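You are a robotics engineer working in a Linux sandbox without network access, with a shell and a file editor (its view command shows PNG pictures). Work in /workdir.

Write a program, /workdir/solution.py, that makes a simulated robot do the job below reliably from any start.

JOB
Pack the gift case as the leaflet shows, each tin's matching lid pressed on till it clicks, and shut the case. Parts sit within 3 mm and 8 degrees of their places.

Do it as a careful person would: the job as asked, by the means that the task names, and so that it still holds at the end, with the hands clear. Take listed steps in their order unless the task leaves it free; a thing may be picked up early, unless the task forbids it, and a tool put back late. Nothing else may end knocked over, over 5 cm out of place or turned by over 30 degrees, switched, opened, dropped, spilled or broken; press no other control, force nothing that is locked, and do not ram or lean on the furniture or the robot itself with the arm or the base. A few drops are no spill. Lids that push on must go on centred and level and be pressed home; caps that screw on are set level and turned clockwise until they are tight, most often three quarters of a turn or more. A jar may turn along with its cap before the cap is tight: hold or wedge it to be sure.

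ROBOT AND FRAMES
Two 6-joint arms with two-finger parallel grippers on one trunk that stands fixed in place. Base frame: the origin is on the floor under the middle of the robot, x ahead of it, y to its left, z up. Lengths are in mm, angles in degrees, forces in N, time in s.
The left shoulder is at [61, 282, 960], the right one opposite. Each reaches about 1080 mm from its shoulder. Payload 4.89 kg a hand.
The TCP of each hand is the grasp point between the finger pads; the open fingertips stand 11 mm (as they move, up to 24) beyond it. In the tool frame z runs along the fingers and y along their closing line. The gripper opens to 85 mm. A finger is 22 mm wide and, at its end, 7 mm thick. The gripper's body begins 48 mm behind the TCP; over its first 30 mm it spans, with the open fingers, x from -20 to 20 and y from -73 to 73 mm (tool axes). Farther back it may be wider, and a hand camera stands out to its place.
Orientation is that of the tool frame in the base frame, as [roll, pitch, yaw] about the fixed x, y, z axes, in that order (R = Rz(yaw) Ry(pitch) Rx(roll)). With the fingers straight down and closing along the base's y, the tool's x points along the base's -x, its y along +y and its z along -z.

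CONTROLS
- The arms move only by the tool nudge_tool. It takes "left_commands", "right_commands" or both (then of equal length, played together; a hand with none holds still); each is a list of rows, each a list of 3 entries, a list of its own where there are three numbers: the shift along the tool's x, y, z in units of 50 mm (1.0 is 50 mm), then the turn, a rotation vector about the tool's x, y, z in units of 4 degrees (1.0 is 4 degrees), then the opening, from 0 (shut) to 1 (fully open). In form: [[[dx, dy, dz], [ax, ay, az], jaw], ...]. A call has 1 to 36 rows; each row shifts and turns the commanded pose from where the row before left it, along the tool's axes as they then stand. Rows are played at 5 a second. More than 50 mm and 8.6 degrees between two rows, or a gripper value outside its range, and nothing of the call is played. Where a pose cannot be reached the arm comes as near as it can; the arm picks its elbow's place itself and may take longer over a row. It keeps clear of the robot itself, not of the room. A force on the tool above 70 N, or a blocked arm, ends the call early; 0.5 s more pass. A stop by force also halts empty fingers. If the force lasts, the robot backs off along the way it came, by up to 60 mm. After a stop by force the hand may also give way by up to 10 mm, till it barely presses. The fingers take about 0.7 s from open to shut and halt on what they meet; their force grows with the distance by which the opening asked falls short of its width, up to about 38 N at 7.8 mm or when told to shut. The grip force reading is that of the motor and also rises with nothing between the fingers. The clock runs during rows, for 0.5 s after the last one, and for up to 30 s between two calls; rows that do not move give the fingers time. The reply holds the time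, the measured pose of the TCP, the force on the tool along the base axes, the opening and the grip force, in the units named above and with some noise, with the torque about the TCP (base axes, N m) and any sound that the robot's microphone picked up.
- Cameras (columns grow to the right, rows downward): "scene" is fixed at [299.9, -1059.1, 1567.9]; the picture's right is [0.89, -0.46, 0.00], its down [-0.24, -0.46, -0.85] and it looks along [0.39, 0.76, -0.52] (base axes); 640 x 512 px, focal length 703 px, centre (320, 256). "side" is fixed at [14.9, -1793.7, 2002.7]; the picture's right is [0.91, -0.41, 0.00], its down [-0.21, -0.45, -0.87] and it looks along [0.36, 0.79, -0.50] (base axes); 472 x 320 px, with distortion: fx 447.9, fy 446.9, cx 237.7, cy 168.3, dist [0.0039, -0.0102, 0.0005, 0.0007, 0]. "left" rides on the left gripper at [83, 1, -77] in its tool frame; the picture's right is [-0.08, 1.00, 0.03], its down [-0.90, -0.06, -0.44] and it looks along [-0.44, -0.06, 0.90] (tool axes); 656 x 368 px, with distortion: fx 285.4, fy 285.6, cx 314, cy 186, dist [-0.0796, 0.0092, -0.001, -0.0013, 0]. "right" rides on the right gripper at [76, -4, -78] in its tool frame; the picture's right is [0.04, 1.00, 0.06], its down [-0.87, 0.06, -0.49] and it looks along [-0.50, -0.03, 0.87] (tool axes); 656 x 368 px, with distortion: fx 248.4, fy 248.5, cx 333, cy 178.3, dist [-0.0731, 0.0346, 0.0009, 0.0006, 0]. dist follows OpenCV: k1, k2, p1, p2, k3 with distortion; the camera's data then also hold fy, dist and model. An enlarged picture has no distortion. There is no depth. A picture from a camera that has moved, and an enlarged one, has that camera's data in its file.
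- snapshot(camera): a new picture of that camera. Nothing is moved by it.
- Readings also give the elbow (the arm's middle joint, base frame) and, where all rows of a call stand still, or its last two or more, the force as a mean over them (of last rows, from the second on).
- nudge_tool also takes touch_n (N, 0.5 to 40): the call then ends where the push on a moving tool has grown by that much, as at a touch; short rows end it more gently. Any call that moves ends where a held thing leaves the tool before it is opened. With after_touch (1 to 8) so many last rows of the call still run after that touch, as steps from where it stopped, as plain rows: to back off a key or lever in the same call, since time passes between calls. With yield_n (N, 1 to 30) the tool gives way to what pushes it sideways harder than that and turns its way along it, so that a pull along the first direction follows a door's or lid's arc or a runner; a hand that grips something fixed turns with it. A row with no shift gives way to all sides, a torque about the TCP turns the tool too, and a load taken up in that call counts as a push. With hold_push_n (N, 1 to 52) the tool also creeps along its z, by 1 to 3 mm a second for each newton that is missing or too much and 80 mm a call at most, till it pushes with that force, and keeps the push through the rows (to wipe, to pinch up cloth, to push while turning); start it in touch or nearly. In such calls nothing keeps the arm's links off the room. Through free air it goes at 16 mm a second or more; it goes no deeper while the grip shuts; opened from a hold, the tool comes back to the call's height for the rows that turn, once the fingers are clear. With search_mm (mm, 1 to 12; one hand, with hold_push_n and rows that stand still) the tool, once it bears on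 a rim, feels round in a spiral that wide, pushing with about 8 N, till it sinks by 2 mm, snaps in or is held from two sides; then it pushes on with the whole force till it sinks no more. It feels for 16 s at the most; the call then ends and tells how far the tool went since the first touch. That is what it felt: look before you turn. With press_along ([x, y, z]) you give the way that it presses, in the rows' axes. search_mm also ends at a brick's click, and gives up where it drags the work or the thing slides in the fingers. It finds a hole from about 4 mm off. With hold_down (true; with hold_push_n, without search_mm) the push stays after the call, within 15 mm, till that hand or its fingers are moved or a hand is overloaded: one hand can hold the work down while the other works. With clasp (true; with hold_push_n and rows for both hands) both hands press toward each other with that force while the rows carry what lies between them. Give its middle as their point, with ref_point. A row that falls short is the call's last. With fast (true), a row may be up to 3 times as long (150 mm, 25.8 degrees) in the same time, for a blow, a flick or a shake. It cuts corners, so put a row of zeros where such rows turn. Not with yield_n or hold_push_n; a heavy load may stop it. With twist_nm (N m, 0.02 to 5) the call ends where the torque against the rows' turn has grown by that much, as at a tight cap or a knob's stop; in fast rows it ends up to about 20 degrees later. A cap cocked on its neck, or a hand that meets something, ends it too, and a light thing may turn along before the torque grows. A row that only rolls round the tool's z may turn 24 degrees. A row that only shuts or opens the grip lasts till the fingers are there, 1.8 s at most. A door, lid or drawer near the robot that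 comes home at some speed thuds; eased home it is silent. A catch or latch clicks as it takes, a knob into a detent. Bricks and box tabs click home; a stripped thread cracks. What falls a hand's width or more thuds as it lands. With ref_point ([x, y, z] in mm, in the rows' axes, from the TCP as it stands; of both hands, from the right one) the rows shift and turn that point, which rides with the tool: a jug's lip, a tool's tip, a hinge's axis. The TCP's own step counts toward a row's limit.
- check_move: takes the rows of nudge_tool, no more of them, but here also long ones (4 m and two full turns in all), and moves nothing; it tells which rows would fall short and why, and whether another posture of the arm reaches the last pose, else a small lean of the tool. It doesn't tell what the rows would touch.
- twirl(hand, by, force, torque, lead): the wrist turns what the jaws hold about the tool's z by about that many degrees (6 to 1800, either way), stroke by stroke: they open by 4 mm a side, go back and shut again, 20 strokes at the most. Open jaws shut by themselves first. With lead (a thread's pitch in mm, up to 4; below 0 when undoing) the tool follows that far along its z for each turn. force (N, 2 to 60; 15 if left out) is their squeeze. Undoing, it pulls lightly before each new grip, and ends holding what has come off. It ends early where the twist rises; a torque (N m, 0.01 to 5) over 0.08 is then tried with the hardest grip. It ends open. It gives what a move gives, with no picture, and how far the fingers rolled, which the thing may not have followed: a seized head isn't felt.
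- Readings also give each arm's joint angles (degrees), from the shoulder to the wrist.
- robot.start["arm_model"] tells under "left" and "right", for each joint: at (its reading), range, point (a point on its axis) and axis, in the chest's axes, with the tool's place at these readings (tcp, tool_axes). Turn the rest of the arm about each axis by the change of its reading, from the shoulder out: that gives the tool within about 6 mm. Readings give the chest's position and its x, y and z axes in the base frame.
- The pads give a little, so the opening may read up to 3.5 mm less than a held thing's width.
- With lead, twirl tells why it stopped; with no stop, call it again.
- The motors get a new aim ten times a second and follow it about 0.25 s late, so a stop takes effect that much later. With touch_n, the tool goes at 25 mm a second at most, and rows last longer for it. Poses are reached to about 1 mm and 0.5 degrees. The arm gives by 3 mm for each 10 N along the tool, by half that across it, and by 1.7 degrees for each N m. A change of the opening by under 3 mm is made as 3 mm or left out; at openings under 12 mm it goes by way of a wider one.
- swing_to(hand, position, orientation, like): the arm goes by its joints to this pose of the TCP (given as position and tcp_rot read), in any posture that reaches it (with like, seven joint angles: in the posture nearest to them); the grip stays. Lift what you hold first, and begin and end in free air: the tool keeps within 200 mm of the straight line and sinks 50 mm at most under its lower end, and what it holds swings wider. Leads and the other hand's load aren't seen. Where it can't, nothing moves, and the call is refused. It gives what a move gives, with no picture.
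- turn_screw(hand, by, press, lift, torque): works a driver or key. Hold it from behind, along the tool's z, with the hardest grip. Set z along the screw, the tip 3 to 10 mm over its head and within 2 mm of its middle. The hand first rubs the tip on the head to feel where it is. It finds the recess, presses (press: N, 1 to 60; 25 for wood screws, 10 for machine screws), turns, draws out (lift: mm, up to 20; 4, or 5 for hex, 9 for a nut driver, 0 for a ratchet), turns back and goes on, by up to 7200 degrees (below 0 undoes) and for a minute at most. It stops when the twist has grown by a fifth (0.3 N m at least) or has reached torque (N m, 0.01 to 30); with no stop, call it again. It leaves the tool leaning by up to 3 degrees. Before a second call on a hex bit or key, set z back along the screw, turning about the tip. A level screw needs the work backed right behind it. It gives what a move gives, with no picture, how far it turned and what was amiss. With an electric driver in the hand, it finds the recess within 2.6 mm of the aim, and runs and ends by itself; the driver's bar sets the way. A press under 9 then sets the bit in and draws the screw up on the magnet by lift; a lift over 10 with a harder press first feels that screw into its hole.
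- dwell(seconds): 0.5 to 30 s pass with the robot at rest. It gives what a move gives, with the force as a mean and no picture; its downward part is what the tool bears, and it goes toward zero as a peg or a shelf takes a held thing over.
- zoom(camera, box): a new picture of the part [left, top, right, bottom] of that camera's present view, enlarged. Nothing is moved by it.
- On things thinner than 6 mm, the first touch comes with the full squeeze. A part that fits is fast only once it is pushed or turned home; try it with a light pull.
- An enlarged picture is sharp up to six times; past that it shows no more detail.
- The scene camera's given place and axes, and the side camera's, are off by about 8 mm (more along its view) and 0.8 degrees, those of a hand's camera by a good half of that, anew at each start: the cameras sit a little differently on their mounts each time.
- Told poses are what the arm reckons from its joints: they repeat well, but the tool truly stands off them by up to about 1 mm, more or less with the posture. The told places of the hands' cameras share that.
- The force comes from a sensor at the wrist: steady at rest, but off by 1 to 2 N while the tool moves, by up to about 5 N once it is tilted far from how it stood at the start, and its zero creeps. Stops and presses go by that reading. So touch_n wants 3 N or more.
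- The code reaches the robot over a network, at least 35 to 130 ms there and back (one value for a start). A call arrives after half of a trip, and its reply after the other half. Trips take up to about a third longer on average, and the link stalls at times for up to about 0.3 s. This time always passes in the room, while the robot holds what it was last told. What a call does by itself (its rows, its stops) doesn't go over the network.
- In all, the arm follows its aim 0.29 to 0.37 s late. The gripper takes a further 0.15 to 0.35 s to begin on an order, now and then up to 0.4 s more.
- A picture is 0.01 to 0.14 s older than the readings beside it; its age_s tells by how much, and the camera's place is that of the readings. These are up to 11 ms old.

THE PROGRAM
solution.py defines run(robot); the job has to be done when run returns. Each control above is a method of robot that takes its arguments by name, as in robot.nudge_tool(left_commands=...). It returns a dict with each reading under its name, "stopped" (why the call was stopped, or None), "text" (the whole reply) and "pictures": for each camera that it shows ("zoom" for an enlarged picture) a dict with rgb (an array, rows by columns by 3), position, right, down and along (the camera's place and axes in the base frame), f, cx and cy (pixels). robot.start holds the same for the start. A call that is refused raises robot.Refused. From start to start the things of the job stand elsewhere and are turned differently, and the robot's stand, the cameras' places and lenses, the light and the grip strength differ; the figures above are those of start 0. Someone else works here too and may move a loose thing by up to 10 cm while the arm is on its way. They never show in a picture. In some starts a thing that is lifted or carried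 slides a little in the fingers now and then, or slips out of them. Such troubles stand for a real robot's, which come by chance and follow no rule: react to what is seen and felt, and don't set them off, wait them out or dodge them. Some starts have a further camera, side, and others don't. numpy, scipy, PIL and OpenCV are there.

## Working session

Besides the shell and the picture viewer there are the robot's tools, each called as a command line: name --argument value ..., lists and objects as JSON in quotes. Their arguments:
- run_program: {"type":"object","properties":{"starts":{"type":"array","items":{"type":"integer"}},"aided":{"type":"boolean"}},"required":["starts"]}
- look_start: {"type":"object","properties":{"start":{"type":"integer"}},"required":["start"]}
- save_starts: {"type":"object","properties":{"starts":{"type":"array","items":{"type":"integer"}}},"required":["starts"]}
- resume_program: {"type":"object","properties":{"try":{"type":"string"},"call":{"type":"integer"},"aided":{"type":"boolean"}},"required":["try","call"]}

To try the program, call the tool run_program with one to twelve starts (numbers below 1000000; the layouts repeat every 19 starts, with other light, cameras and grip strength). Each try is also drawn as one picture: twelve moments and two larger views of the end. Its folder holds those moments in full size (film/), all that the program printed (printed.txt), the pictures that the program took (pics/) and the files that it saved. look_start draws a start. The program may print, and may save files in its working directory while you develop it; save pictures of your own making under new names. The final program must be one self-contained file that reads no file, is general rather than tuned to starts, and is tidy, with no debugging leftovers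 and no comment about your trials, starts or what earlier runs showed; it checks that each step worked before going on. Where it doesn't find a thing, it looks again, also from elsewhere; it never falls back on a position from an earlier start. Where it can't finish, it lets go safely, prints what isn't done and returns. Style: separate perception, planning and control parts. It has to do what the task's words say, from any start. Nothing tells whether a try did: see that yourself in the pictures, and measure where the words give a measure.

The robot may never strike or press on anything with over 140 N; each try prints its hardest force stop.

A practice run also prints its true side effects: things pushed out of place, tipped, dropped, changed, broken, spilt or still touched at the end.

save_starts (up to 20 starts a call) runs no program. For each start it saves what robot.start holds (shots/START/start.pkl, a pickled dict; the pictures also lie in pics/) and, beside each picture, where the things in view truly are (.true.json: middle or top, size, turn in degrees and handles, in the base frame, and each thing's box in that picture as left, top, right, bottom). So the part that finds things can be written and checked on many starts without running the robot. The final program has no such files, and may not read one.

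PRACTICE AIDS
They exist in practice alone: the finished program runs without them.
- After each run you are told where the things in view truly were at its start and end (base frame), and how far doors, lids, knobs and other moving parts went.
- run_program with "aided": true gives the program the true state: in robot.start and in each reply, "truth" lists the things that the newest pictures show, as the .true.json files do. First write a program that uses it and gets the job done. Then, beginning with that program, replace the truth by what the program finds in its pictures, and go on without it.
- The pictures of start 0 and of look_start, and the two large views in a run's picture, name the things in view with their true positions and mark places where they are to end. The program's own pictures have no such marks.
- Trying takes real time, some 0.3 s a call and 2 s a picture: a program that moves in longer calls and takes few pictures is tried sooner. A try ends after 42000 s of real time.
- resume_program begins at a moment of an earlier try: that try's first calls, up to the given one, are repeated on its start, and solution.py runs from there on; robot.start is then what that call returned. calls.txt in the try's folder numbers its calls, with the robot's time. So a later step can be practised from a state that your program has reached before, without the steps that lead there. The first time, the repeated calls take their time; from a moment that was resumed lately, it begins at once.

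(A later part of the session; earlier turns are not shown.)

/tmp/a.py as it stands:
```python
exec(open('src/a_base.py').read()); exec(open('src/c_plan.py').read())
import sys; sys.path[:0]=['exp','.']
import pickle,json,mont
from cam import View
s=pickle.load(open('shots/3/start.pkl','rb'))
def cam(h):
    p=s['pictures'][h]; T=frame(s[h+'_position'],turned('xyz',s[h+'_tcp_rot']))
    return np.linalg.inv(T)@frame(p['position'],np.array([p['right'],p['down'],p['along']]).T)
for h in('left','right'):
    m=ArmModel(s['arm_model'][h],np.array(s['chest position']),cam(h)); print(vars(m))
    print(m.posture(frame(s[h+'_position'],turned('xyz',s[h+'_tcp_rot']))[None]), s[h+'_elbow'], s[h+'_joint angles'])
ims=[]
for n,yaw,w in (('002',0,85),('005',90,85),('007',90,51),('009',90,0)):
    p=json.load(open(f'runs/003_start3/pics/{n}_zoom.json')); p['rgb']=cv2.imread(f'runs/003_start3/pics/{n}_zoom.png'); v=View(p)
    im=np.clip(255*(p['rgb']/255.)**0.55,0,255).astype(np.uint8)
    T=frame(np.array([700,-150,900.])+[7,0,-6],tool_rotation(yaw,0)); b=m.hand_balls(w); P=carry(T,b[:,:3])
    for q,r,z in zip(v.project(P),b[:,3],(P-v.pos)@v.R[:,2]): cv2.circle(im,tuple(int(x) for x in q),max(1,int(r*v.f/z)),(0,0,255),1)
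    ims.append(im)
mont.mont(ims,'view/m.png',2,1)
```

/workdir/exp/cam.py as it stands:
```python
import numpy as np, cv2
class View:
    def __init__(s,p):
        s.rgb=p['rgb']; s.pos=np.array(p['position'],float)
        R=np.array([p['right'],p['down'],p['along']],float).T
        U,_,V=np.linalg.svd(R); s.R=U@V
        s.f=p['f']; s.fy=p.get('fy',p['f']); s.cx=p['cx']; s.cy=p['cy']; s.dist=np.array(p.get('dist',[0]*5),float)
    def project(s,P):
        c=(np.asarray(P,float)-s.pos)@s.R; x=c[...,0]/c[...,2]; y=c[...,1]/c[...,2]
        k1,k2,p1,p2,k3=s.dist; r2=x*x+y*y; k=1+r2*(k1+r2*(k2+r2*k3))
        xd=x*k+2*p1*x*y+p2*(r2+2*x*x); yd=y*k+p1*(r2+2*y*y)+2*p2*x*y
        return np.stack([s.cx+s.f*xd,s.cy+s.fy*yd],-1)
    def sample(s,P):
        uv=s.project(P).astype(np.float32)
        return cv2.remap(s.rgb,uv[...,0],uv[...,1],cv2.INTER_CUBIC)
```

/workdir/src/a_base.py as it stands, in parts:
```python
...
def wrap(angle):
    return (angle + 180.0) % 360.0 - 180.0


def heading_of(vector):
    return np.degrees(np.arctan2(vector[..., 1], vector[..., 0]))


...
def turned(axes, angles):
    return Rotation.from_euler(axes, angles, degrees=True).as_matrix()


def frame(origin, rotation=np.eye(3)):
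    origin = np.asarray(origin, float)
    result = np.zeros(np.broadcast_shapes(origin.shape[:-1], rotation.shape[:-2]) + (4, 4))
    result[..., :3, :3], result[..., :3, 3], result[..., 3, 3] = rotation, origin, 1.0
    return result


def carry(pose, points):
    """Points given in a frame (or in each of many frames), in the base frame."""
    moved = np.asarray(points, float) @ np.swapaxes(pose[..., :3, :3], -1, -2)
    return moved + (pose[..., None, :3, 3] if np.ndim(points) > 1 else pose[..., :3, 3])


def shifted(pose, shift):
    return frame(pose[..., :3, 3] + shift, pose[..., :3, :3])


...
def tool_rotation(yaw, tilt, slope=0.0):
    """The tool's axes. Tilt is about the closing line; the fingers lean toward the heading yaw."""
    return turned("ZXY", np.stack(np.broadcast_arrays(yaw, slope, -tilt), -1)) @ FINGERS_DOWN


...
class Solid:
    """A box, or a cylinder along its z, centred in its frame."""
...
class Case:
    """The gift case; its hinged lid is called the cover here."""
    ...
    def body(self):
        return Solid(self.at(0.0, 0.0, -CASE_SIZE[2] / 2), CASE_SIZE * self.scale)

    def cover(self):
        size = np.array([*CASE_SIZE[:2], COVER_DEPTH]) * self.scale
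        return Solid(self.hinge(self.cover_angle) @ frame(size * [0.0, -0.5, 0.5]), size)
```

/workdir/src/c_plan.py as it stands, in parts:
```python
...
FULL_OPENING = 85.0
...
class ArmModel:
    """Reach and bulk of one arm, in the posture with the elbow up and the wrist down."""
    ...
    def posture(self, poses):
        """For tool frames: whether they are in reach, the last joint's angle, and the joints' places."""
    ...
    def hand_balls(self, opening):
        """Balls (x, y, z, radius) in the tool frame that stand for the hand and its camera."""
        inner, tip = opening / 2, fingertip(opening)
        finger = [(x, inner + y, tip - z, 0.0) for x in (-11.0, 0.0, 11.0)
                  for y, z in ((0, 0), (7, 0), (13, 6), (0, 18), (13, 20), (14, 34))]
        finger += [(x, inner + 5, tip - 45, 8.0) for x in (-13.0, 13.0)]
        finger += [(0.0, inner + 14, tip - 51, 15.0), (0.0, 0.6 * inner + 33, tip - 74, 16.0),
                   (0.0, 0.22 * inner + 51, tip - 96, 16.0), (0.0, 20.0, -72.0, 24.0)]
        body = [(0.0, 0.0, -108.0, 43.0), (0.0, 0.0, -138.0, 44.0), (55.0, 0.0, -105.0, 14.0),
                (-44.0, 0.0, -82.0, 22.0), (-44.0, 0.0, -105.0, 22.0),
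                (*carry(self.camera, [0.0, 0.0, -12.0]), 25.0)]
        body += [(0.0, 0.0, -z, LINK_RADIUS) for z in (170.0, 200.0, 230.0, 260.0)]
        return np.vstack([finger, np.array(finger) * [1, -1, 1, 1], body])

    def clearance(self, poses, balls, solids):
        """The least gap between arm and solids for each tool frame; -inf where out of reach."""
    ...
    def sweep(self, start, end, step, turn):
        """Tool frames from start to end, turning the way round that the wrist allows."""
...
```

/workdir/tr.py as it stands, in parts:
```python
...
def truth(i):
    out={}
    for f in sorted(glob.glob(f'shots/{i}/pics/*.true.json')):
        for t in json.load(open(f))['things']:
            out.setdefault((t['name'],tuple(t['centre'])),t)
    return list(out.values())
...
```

View /workdir/view/m.png

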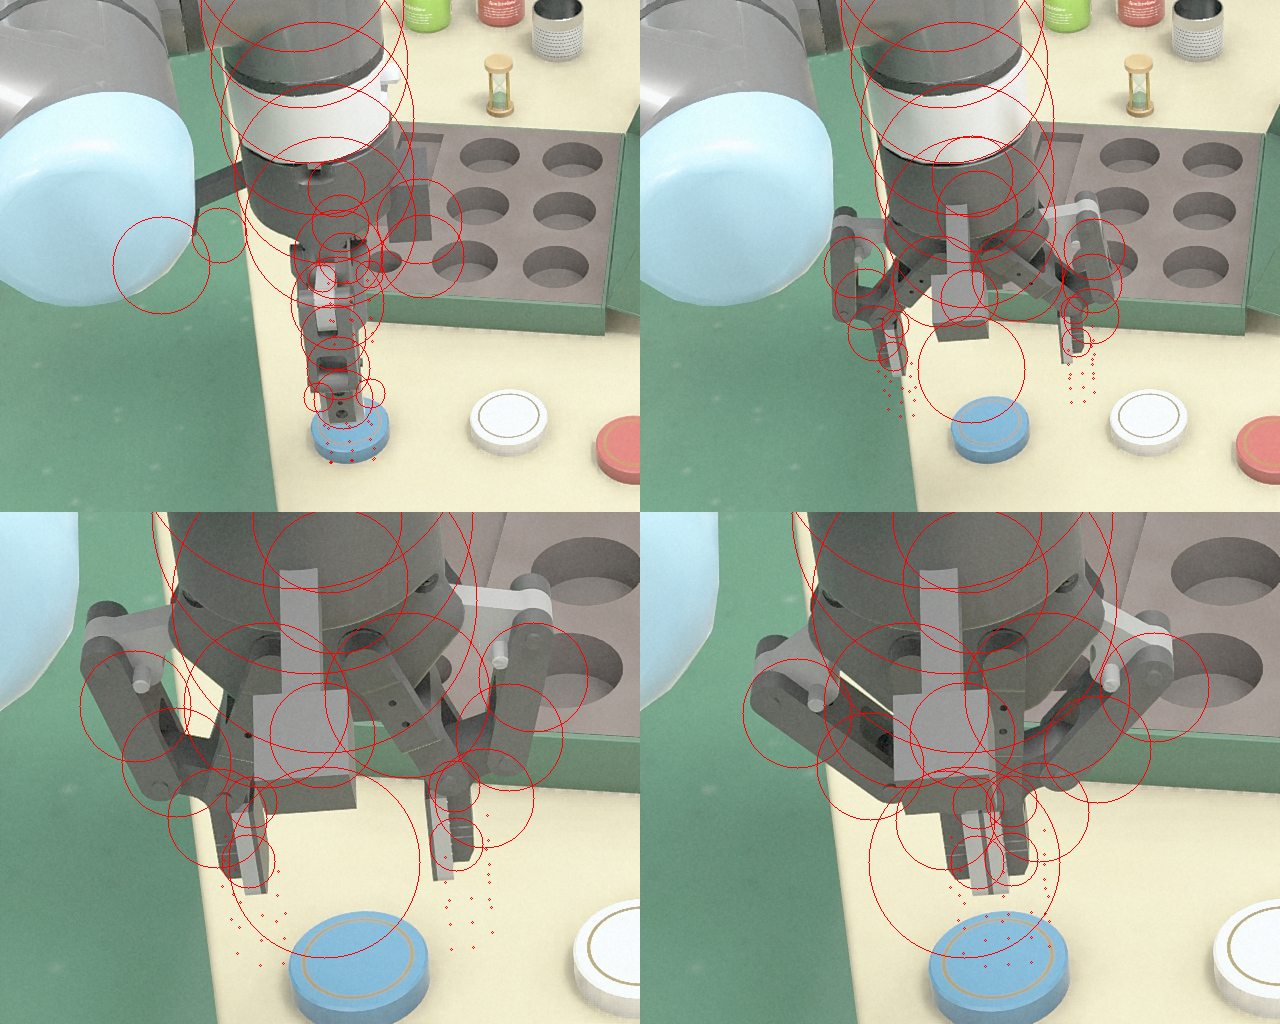

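```bash
cd /workdir; sed -i 's/+\[7,0,-6\]/+[7,0,-6]-4.5*v.R[:,0]-19*v.R[:,1]/; s/print(vars(m))/pass/; /print(m.posture/d' /tmp/a.py; python3 /tmp/a.py
```

```text
(no output)
```

View /workdir/view/m.png

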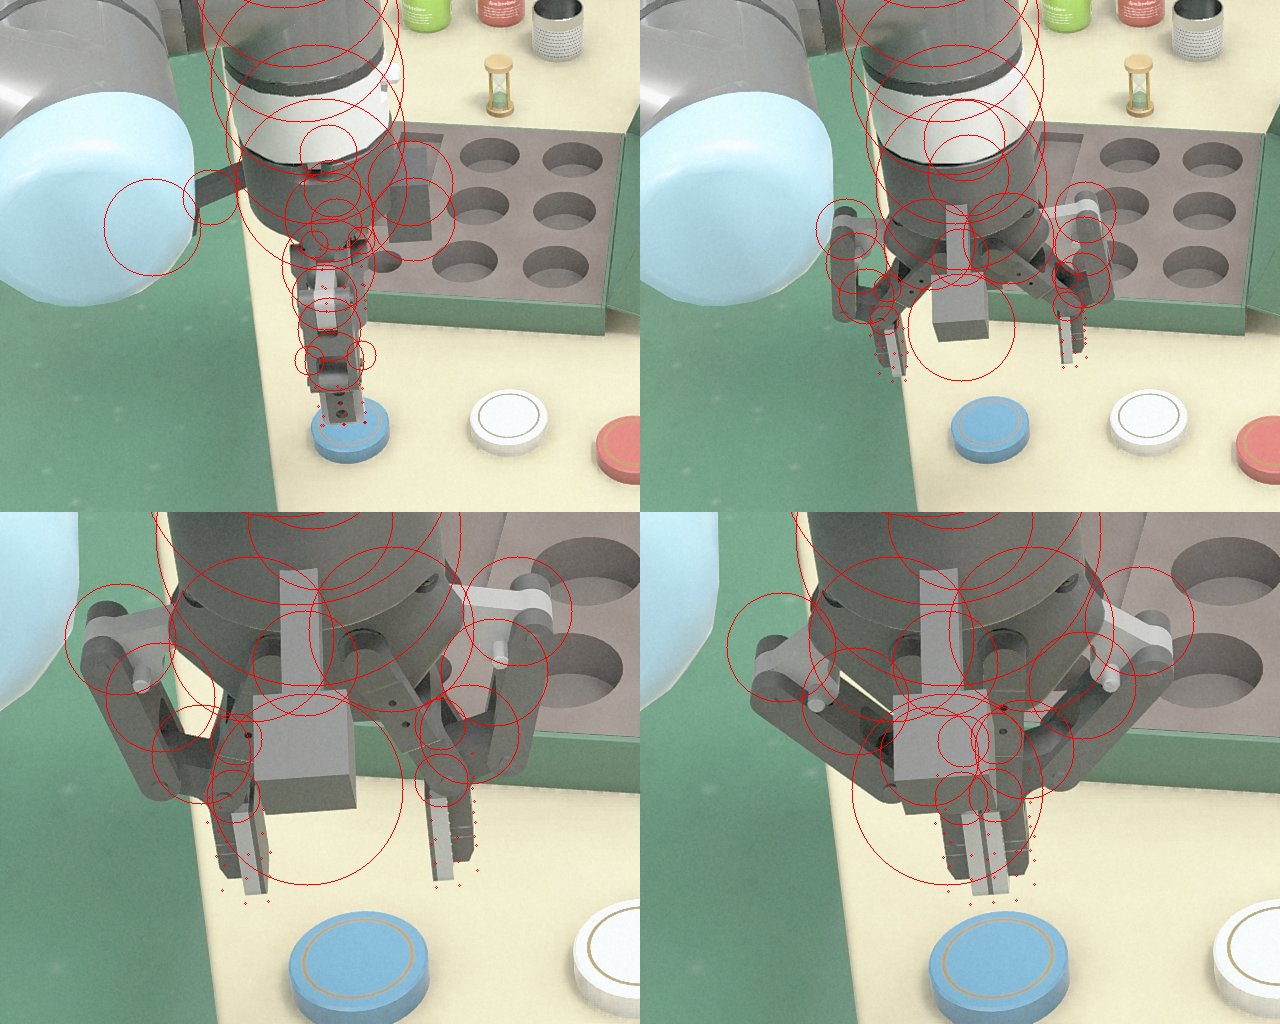

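```bash
cd /workdir; df -h . | tail -1; python3 - <<'E'
s=open('src/c_plan.py').read()
s=s.replace("""[(0.0, inner + 14, tip - 51, 15.0), (0.0, 0.6 * inner + 33, tip - 74, 16.0),
                   (0.0, 0.22 * inner + 51, tip - 96, 16.0),""","""[(0.0, inner + 18, tip - 46, 15.0), (0.0, 0.6 * inner + 37, tip - 67, 16.0),
                   (0.0, 0.22 * inner + 52, tip - 89, 16.0),""").replace("[0.0, 0.0, -12.0]), 25.0","[0.0, 0.0, -16.0]), 25.0")
s+='''def route(model, start, goal, balls, solids):
    """Waypoints from start to goal on which the arm keeps clear of the solids, or None."""
    ends = model.clearance(np.array([start, goal]), balls, solids)
    margin = min([15.0, *(ends[np.isfinite(ends)] - 2.0)])

    def is_free(a, b):
        return model.clearance(model.sweep(a, b, 15.0, 5.0), balls, solids).min() >= margin

    def length(waypoints):
        places = np.array([start, *waypoints])[:, :3, 3]
        return np.linalg.norm(np.diff(places, axis=0), axis=1).sum() + 2.0 * places[:, 2].max()

    if is_free(start, goal):
        return [goal]
    random = np.random.default_rng(0)
    direct = np.array([start, *model.sweep(start, goal, 30.0, 10.0)])
    for spread in (60.0, 130.0, 220.0, 330.0):
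        shifts = random.uniform([-1.2, -1.0, 0.0], [0.8, 1.0, 1.0], (80, 3)) * spread
        vias = shifted(random.choice(direct, 80), shifts)
        vias = vias[model.clearance(vias, balls, solids) >= margin]
        outward = [via for via in vias if is_free(start, via)]
        inward = [via for via in vias if is_free(via, goal)]
        ways = [[a, goal] if np.array_equal(a, b) else [a, b, goal] for a in outward for b in inward]
        for way in sorted(ways, key=length)[:80]:
            if len(way) == 2 or is_free(way[0], way[1]):
                return way
    return None


'''
open('src/c_plan.py','w').write(s)
E
cat > src/d_control.py <<'E'
# =============================================================================
# Control
# =============================================================================


class Trouble(Exception):
    """A step did not work out."""


class Arm:
    """One arm with its hand and its camera."""

    def __init__(self, robot, side):
        self.robot, self.side, self.reading = robot, side, robot.start
        self.jaw = min(1.0, self.opening / FULL_OPENING)
        self.sounds = ""
        camera = np.linalg.inv(self.pose) @ camera_frame(robot.start["pictures"][side])
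        self.model = ArmModel(robot.start["arm_model"][side], np.array(robot.start["chest position"]), camera)

    @property
    def pose(self):
        return frame(self.reading[self.side + "_position"], turned("xyz", self.reading[self.side + "_tcp_rot"]))

    @property
    def opening(self):
        return self.reading[self.side + "_opening"]

    @property
    def force(self):
        return np.array(self.reading[self.side + "_wrist_force"])

    def play(self, poses, **options):
        """Go through the tool frames, one a row. Returns why the move was stopped, or None."""
        rows = []
        for before, after in zip([self.pose, *poses], poses):
            step = np.linalg.inv(before) @ after
            turn = Rotation.from_matrix(step[:3, :3]).as_rotvec(degrees=True)
            rows.append([(step[:3, 3] / 50.0).tolist(), (turn / 4.0).tolist(), self.jaw])
        for first in range(0, len(rows), 36):
            self.reading = self.robot.nudge_tool(**{self.side + "_commands": rows[first:first + 36]}, **options)
            self.sounds += str(self.reading.get("heard", ""))
            if self.reading["stopped"]:
                return self.reading["stopped"]
        return None

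    def move(self, *waypoints, step=40.0, **options):
        """Go along straight lines through the waypoints, with a soft start and end."""
        poses = [self.pose]
        for waypoint in waypoints:
            poses += list(self.model.sweep(poses[-1], waypoint, step, 6.0))
        if len(poses) > 3 and step > 10.0:
            poses[-1:] = self.model.sweep(poses[-2], poses[-1], step / 2, 3.0)
            poses[1:2] = self.model.sweep(poses[0], poses[1], step / 2, 3.0)
        return self.play(poses[1:] + poses[-1:], **options)

    def set_opening(self, width):
        self.jaw = float(np.clip(width / FULL_OPENING, 0.0, 1.0))
        self.play([self.pose])


E
cat > exp/collect.py <<'E'
def camera_frame(picture):
    axes = np.array([picture["right"], picture["down"], picture["along"]], float).T
    return frame(picture["position"], Rotation.from_matrix(axes).as_matrix())
def run(robot):
    import pickle
    arms={h:Arm(robot,h) for h in('left','right')}
    log=[]; truth={}
    def note(r):
        for t in r['truth']: truth[(t['name'],tuple(t['centre']))]=t
    note(robot.start)
    def snap(a,tag):
        r=robot.snapshot(camera=a.side); note(r)
        log.append(dict(tag=tag,side=a.side,tool=a.pose,opening=a.opening,truth=r['truth']))
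    def P(x,y,z,yaw=0,tilt=0): return frame([x,y,z],tool_rotation(yaw,tilt))
    sg={'left':1,'right':-1}
    def park(a): a.move(P(450,sg[a.side]*480,1080))
    for a in arms.values():
        p=a.pose[:3,3]; a.move(P(p[0],p[1],1080),P(450,sg[a.side]*480,1080))
    for a in arms.values():
        for x,y in ((540,450),(790,450),(790,150),(540,150)):
            a.move(P(x,y*sg[a.side],1080)); snap(a,'survey')
        if a.side=='right':
            for y in (0,-350): a.move(P(720,y,1060,0,25)); snap(a,'leaflet')
        park(a)
    c=[t for t in truth.values() if t['name']=='gift case'][-1]
    case=Case(frame([*c['centre'][:2],c['foot_top_z'][1]],turned('z',c['yaw'])),c['size'][0]/214)
    solids=[case.body(),case.cover(),Solid(frame([0,0,case.table]),[4000,4000,110])]
    def goto(a,g):
        w=route(a.model,a.pose,g,a.model.hand_balls(a.opening),solids)
        if w is None: print('no route'); return False
        st=a.move(*w)
        print(a.side,len(w),st,np.round(a.pose[:3,3]-g[:3,3],1)); return True
    yaw,tilt=[g.ravel() for g in np.meshgrid(np.arange(-180,180,10.),np.arange(-30,41,5.))]
    R=tool_rotation(yaw,tilt)
    for a in arms.values():
        C=case.pose[:3,3]; hd=heading_of(C-a.model.base)
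        for dy,ti,dist in ((-70,0,340),(0,-25,330),(70,0,340),(0,15,300),(None,0,230)):
            poses=frame(C-R@carry(a.model.camera,[0,-0.1*dist,dist]),R)
            gap=a.model.clearance(poses,a.model.hand_balls(85),solids)
            want=hd+dy if dy is not None else c['yaw']+90
            cost=np.abs(wrap(yaw-want))+2*np.abs(tilt-ti)+1e4*(gap<25)
            i=np.argmin(cost)
            if cost[i]<1e4 and goto(a,poses[i]): print('  view',yaw[i],tilt[i]); snap(a,'case')
        things=[t for t in truth.values() if t['name'] not in('gift case','gift case lid','leaflet') and (t['name'] in('gift tin lid','bamboo scoop'))==(a.side=='right')]
        a.set_opening(70)
        for t in things:
            poses=frame(np.array([*t['centre'][:2],case.table+74])-R@[0,0,16],R)
            gap=a.model.clearance(poses,a.model.hand_balls(70),solids)
            cost=np.abs(a.model.posture(poses)[1])*0.2+2*np.abs(tilt)+1e4*(gap<10)
            i=np.argmin(cost)
            if cost[i]>1e4: print('cannot reach',t)
            elif goto(a,poses[i]): snap(a,'close')
        goto(a,P(450,sg[a.side]*480,1080))
    pickle.dump(log,open('log.pkl','wb'))
E
cat src/a_base.py src/c_plan.py src/d_control.py exp/collect.py > solution.py
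```

```text
/dev/vda        252G  1.6G   80G   2% /
```

run_program --starts '[0,4]' --aided true

```text
start 0: the program ran to its end; ended at 123 s after 74 calls; force stops 0; side effects: none; picture: runs/008_start0/film.png
truly, at the start (base frame, mm): gift case middle [762.0, 146.0, 750.0], turned -83.0 degrees; gift tin middle [811.0, 369.0, 758.0], turned -20.0 degrees; gift tin middle [960.0, 460.0, 758.0], turned 31.0 degrees; gift tin middle [694.0, -20.0, 758.0], turned -128.0 degrees; gift tin middle [667.0, 355.0, 758.0], turned 7.0 degrees; gift tin middle [821.0, 479.0, 758.0], turned -15.0 degrees; tea infuser middle [889.0, 359.0, 757.0], turned -79.0 degrees; sand timer middle [626.0, 193.0, 760.0], turned -8.0 degrees; bamboo scoop middle [797.0, -148.0, 745.0], turned 23.0 degrees; gift tin lid middle [731.0, -267.0, 742.0], turned -71.0 degrees; gift tin lid middle [684.0, -145.0, 742.0], turned 102.0 degrees; gift tin lid middle [829.0, -53.0, 742.0], turned -129.0 degrees; gift tin lid middle [913.0, 18.0, 742.0], turned -124.0 degrees; gift tin lid middle [908.0, -161.0, 742.0], turned -179.0 degrees; gift case lid middle [907.0, 163.0, 841.0], turned to 110.0 degrees (shut 0.0, open 110.0)
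truly, at the end (base frame, mm): gift case middle [762.0, 146.0, 750.0], turned -83.0 degrees; gift tin middle [811.0, 369.0, 758.0], turned -20.0 degrees; gift tin middle [960.0, 460.0, 758.0], turned 31.0 degrees; gift tin middle [694.0, -20.0, 758.0], turned -128.0 degrees; gift tin middle [667.0, 355.0, 758.0], turned 7.0 degrees; gift tin middle [821.0, 479.0, 758.0], turned -15.0 degrees; tea infuser middle [889.0, 359.0, 757.0], turned -79.0 degrees; sand timer middle [626.0, 193.0, 760.0], turned -8.0 degrees; bamboo scoop middle [797.0, -148.0, 745.0], turned 23.0 degrees; gift tin lid middle [731.0, -267.0, 742.0], turned -71.0 degrees; gift tin lid middle [684.0, -145.0, 742.0], turned 102.0 degrees; gift tin lid middle [829.0, -53.0, 742.0], turned -129.0 degrees; gift tin lid middle [913.0, 18.0, 742.0], turned -124.0 degrees; gift tin lid middle [908.0, -161.0, 742.0], turned -179.0 degrees
truly, parts that move: gift case lid turns from 0 (shut) to 110 (open) degrees: 110 at the start, 110 to 110 on the way, 110 at the end
left 1 None [ 0.4  0.8 -0.7]
  view -90.0 0.0
left 1 None [-0.6 -0.3  0.3]
  view -20.0 -15.0
left 1 None [ 0.4 -0.5  0. ]
  view 50.0 0.0
left 1 None [0.1 0.1 0.1]
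  view -20.0 15.0
left 1 None [ 0.  -0.6  0.1]
  view 10.0 0.0
left 1 None [0.3 0.5 1. ]
left 1 None [-0.1  0.7 -1.4]
left 3 None [ 0.2 -0.5  0.4]
left 1 None [ 0.4 -0.7 -0.4]
left 1 None [0.  0.9 0.6]
left 1 None [ 0.1 -0.1 -0.3]
left 2 None [ 0.   0.4 -0.7]
left 1 None [1.  0.8 1.1]
right 1 None [-1.4  0.3 -3.2]
  view -20.0 5.0
right 1 None [ 0.3 -0.8 -0.6]
  view 40.0 0.0
right 1 None [-0.4  0.   0.4]
  view 110.0 0.0
right 1 None [-0.2 -0.2  0.4]
  view 40.0 15.0
right 1 None [ 0.3 -0.7 -0.6]
  view 10.0 0.0
right 1 None [-1.3  0.2 -0.8]
right 1 None [ 0.3 -0.1 -0.1]
right 1 None [ 0.9  0.2 -1.1]
right 1 None [-0.8  0.3  1. ]
right 1 None [ 0.3  0.  -0. ]
right 1 None [ 0.5 -0.1 -0.6]
right 1 None [0.3 1.3 1.4]

start 4: the program ran to its end; ended at 140 s after 74 calls; force stops 0; side effects: none; picture: runs/008_start4/film.png
truly, at the start (base frame, mm): gift case middle [863.0, -71.0, 754.0], turned 90.0 degrees; gift tin middle [864.0, 217.0, 762.0], turned -10.0 degrees; gift tin middle [691.0, 187.0, 762.0], turned 138.0 degrees; gift tin middle [951.0, 261.0, 762.0], turned -161.0 degrees; gift tin middle [866.0, 364.0, 762.0], turned -98.0 degrees; gift tin middle [688.0, 254.0, 762.0], turned -92.0 degrees; tea infuser middle [722.0, 354.0, 761.0], turned 77.0 degrees; sand timer middle [881.0, 119.0, 764.0], turned -6.0 degrees; bamboo scoop middle [821.0, -289.0, 749.0], turned 174.0 degrees; gift tin lid middle [850.0, -411.0, 746.0], turned 169.0 degrees; gift tin lid middle [660.0, -147.0, 746.0], turned -164.0 degrees; gift tin lid middle [737.0, -424.0, 746.0], turned 39.0 degrees; gift tin lid middle [669.0, -401.0, 746.0], turned -136.0 degrees; gift tin lid middle [672.0, -300.0, 746.0], turned 170.0 degrees; gift case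 lid middle [710.0, -72.0, 849.0], turned to 110.0 degrees (shut 0.0, open 110.0); leaflet middle [1032.0, -466.0, 865.0], turned -89.0 degrees
truly, at the end (base frame, mm): gift case middle [863.0, -71.0, 754.0], turned 90.0 degrees; gift tin middle [864.0, 217.0, 762.0], turned -10.0 degrees; gift tin middle [691.0, 187.0, 762.0], turned 138.0 degrees; gift tin middle [951.0, 261.0, 762.0], turned -161.0 degrees; gift tin middle [866.0, 364.0, 762.0], turned -98.0 degrees; gift tin middle [688.0, 254.0, 762.0], turned -92.0 degrees; tea infuser middle [722.0, 354.0, 761.0], turned 77.0 degrees; sand timer middle [881.0, 119.0, 764.0], turned -6.0 degrees; bamboo scoop middle [821.0, -289.0, 749.0], turned 174.0 degrees; gift tin lid middle [850.0, -411.0, 746.0], turned 169.0 degrees; gift tin lid middle [660.0, -147.0, 746.0], turned -164.0 degrees; gift tin lid middle [737.0, -424.0, 746.0], turned 39.0 degrees; gift tin lid middle [669.0, -401.0, 746.0], turned -136.0 degrees; gift tin lid middle [672.0, -300.0, 746.0], turned 170.0 degrees
truly, parts that move: gift case lid turns from 0 (shut) to 110 (open) degrees: 110 at the start, 110 to 110 on the way, 110 at the end
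left 1 None [-0.  -0.7  0.1]
  view -90.0 15.0
left 1 None [-0.1  0.9  0.7]
  view -30.0 10.0
left 1 None [ 0.3 -0.1 -0.9]
  view 20.0 15.0
left 1 None [-0.1 -0.3  0. ]
  view -30.0 15.0
left 2 None [-0.  -0.1 -0.1]
  view -180.0 -10.0
left 1 None [ 1.2 -0.9 -1.4]
left 1 None [ 0.3  0.6 -0.5]
left 1 None [-0.6  0.   0.6]
left 1 None [-0.1 -0.2 -0.9]
left 1 None [ 0.4 -0.2 -0.3]
left 1 None [ 0.5  0.1 -1.2]
left 1 None [-1.3 -1.2  0.8]
left 1 None [ 2.1  2.9 -1.4]
right 1 None [ 0.   0.1 -0.5]
  view -40.0 5.0
right 1 None [ 0.2 -0.1  0.2]
  view 20.0 0.0
right 1 None [-0.2 -0.   0.7]
  view 90.0 0.0
right 1 None [-0.1  0.6 -0.1]
  view 20.0 15.0
right 1 None [ 0.1  0.2 -0.4]
  view -180.0 0.0
right 1 None [ 1.1 -0.6  0.2]
right 1 None [-0.9 -0.2  0.9]
right 3 None [-0.6  1.1 -1.9]
right 2 None [ 1.2 -0.3  0.4]
right 1 None [0.4 0.5 0.2]
right 1 None [-0.6  0.  -0.1]
right 1 None [-0.1 -0.3 -0.9]
```

```bash
cd /workdir; sed -i "s/        print(a.side,len(w),st,np.round(a.pose\[:3,3\]-g\[:3,3\],1)); return True/        e=a.pose[:3,3]-g[:3,3]\n        if st or np.abs(e).max()>5: print(a.side,st,np.round(e,1))\n        return True/; s/print('  view',yaw\[i\],tilt\[i\]); //" exp/collect.py; cat src/a_base.py src/c_plan.py src/d_control.py exp/collect.py > solution.py
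```

```text
(no output)
```

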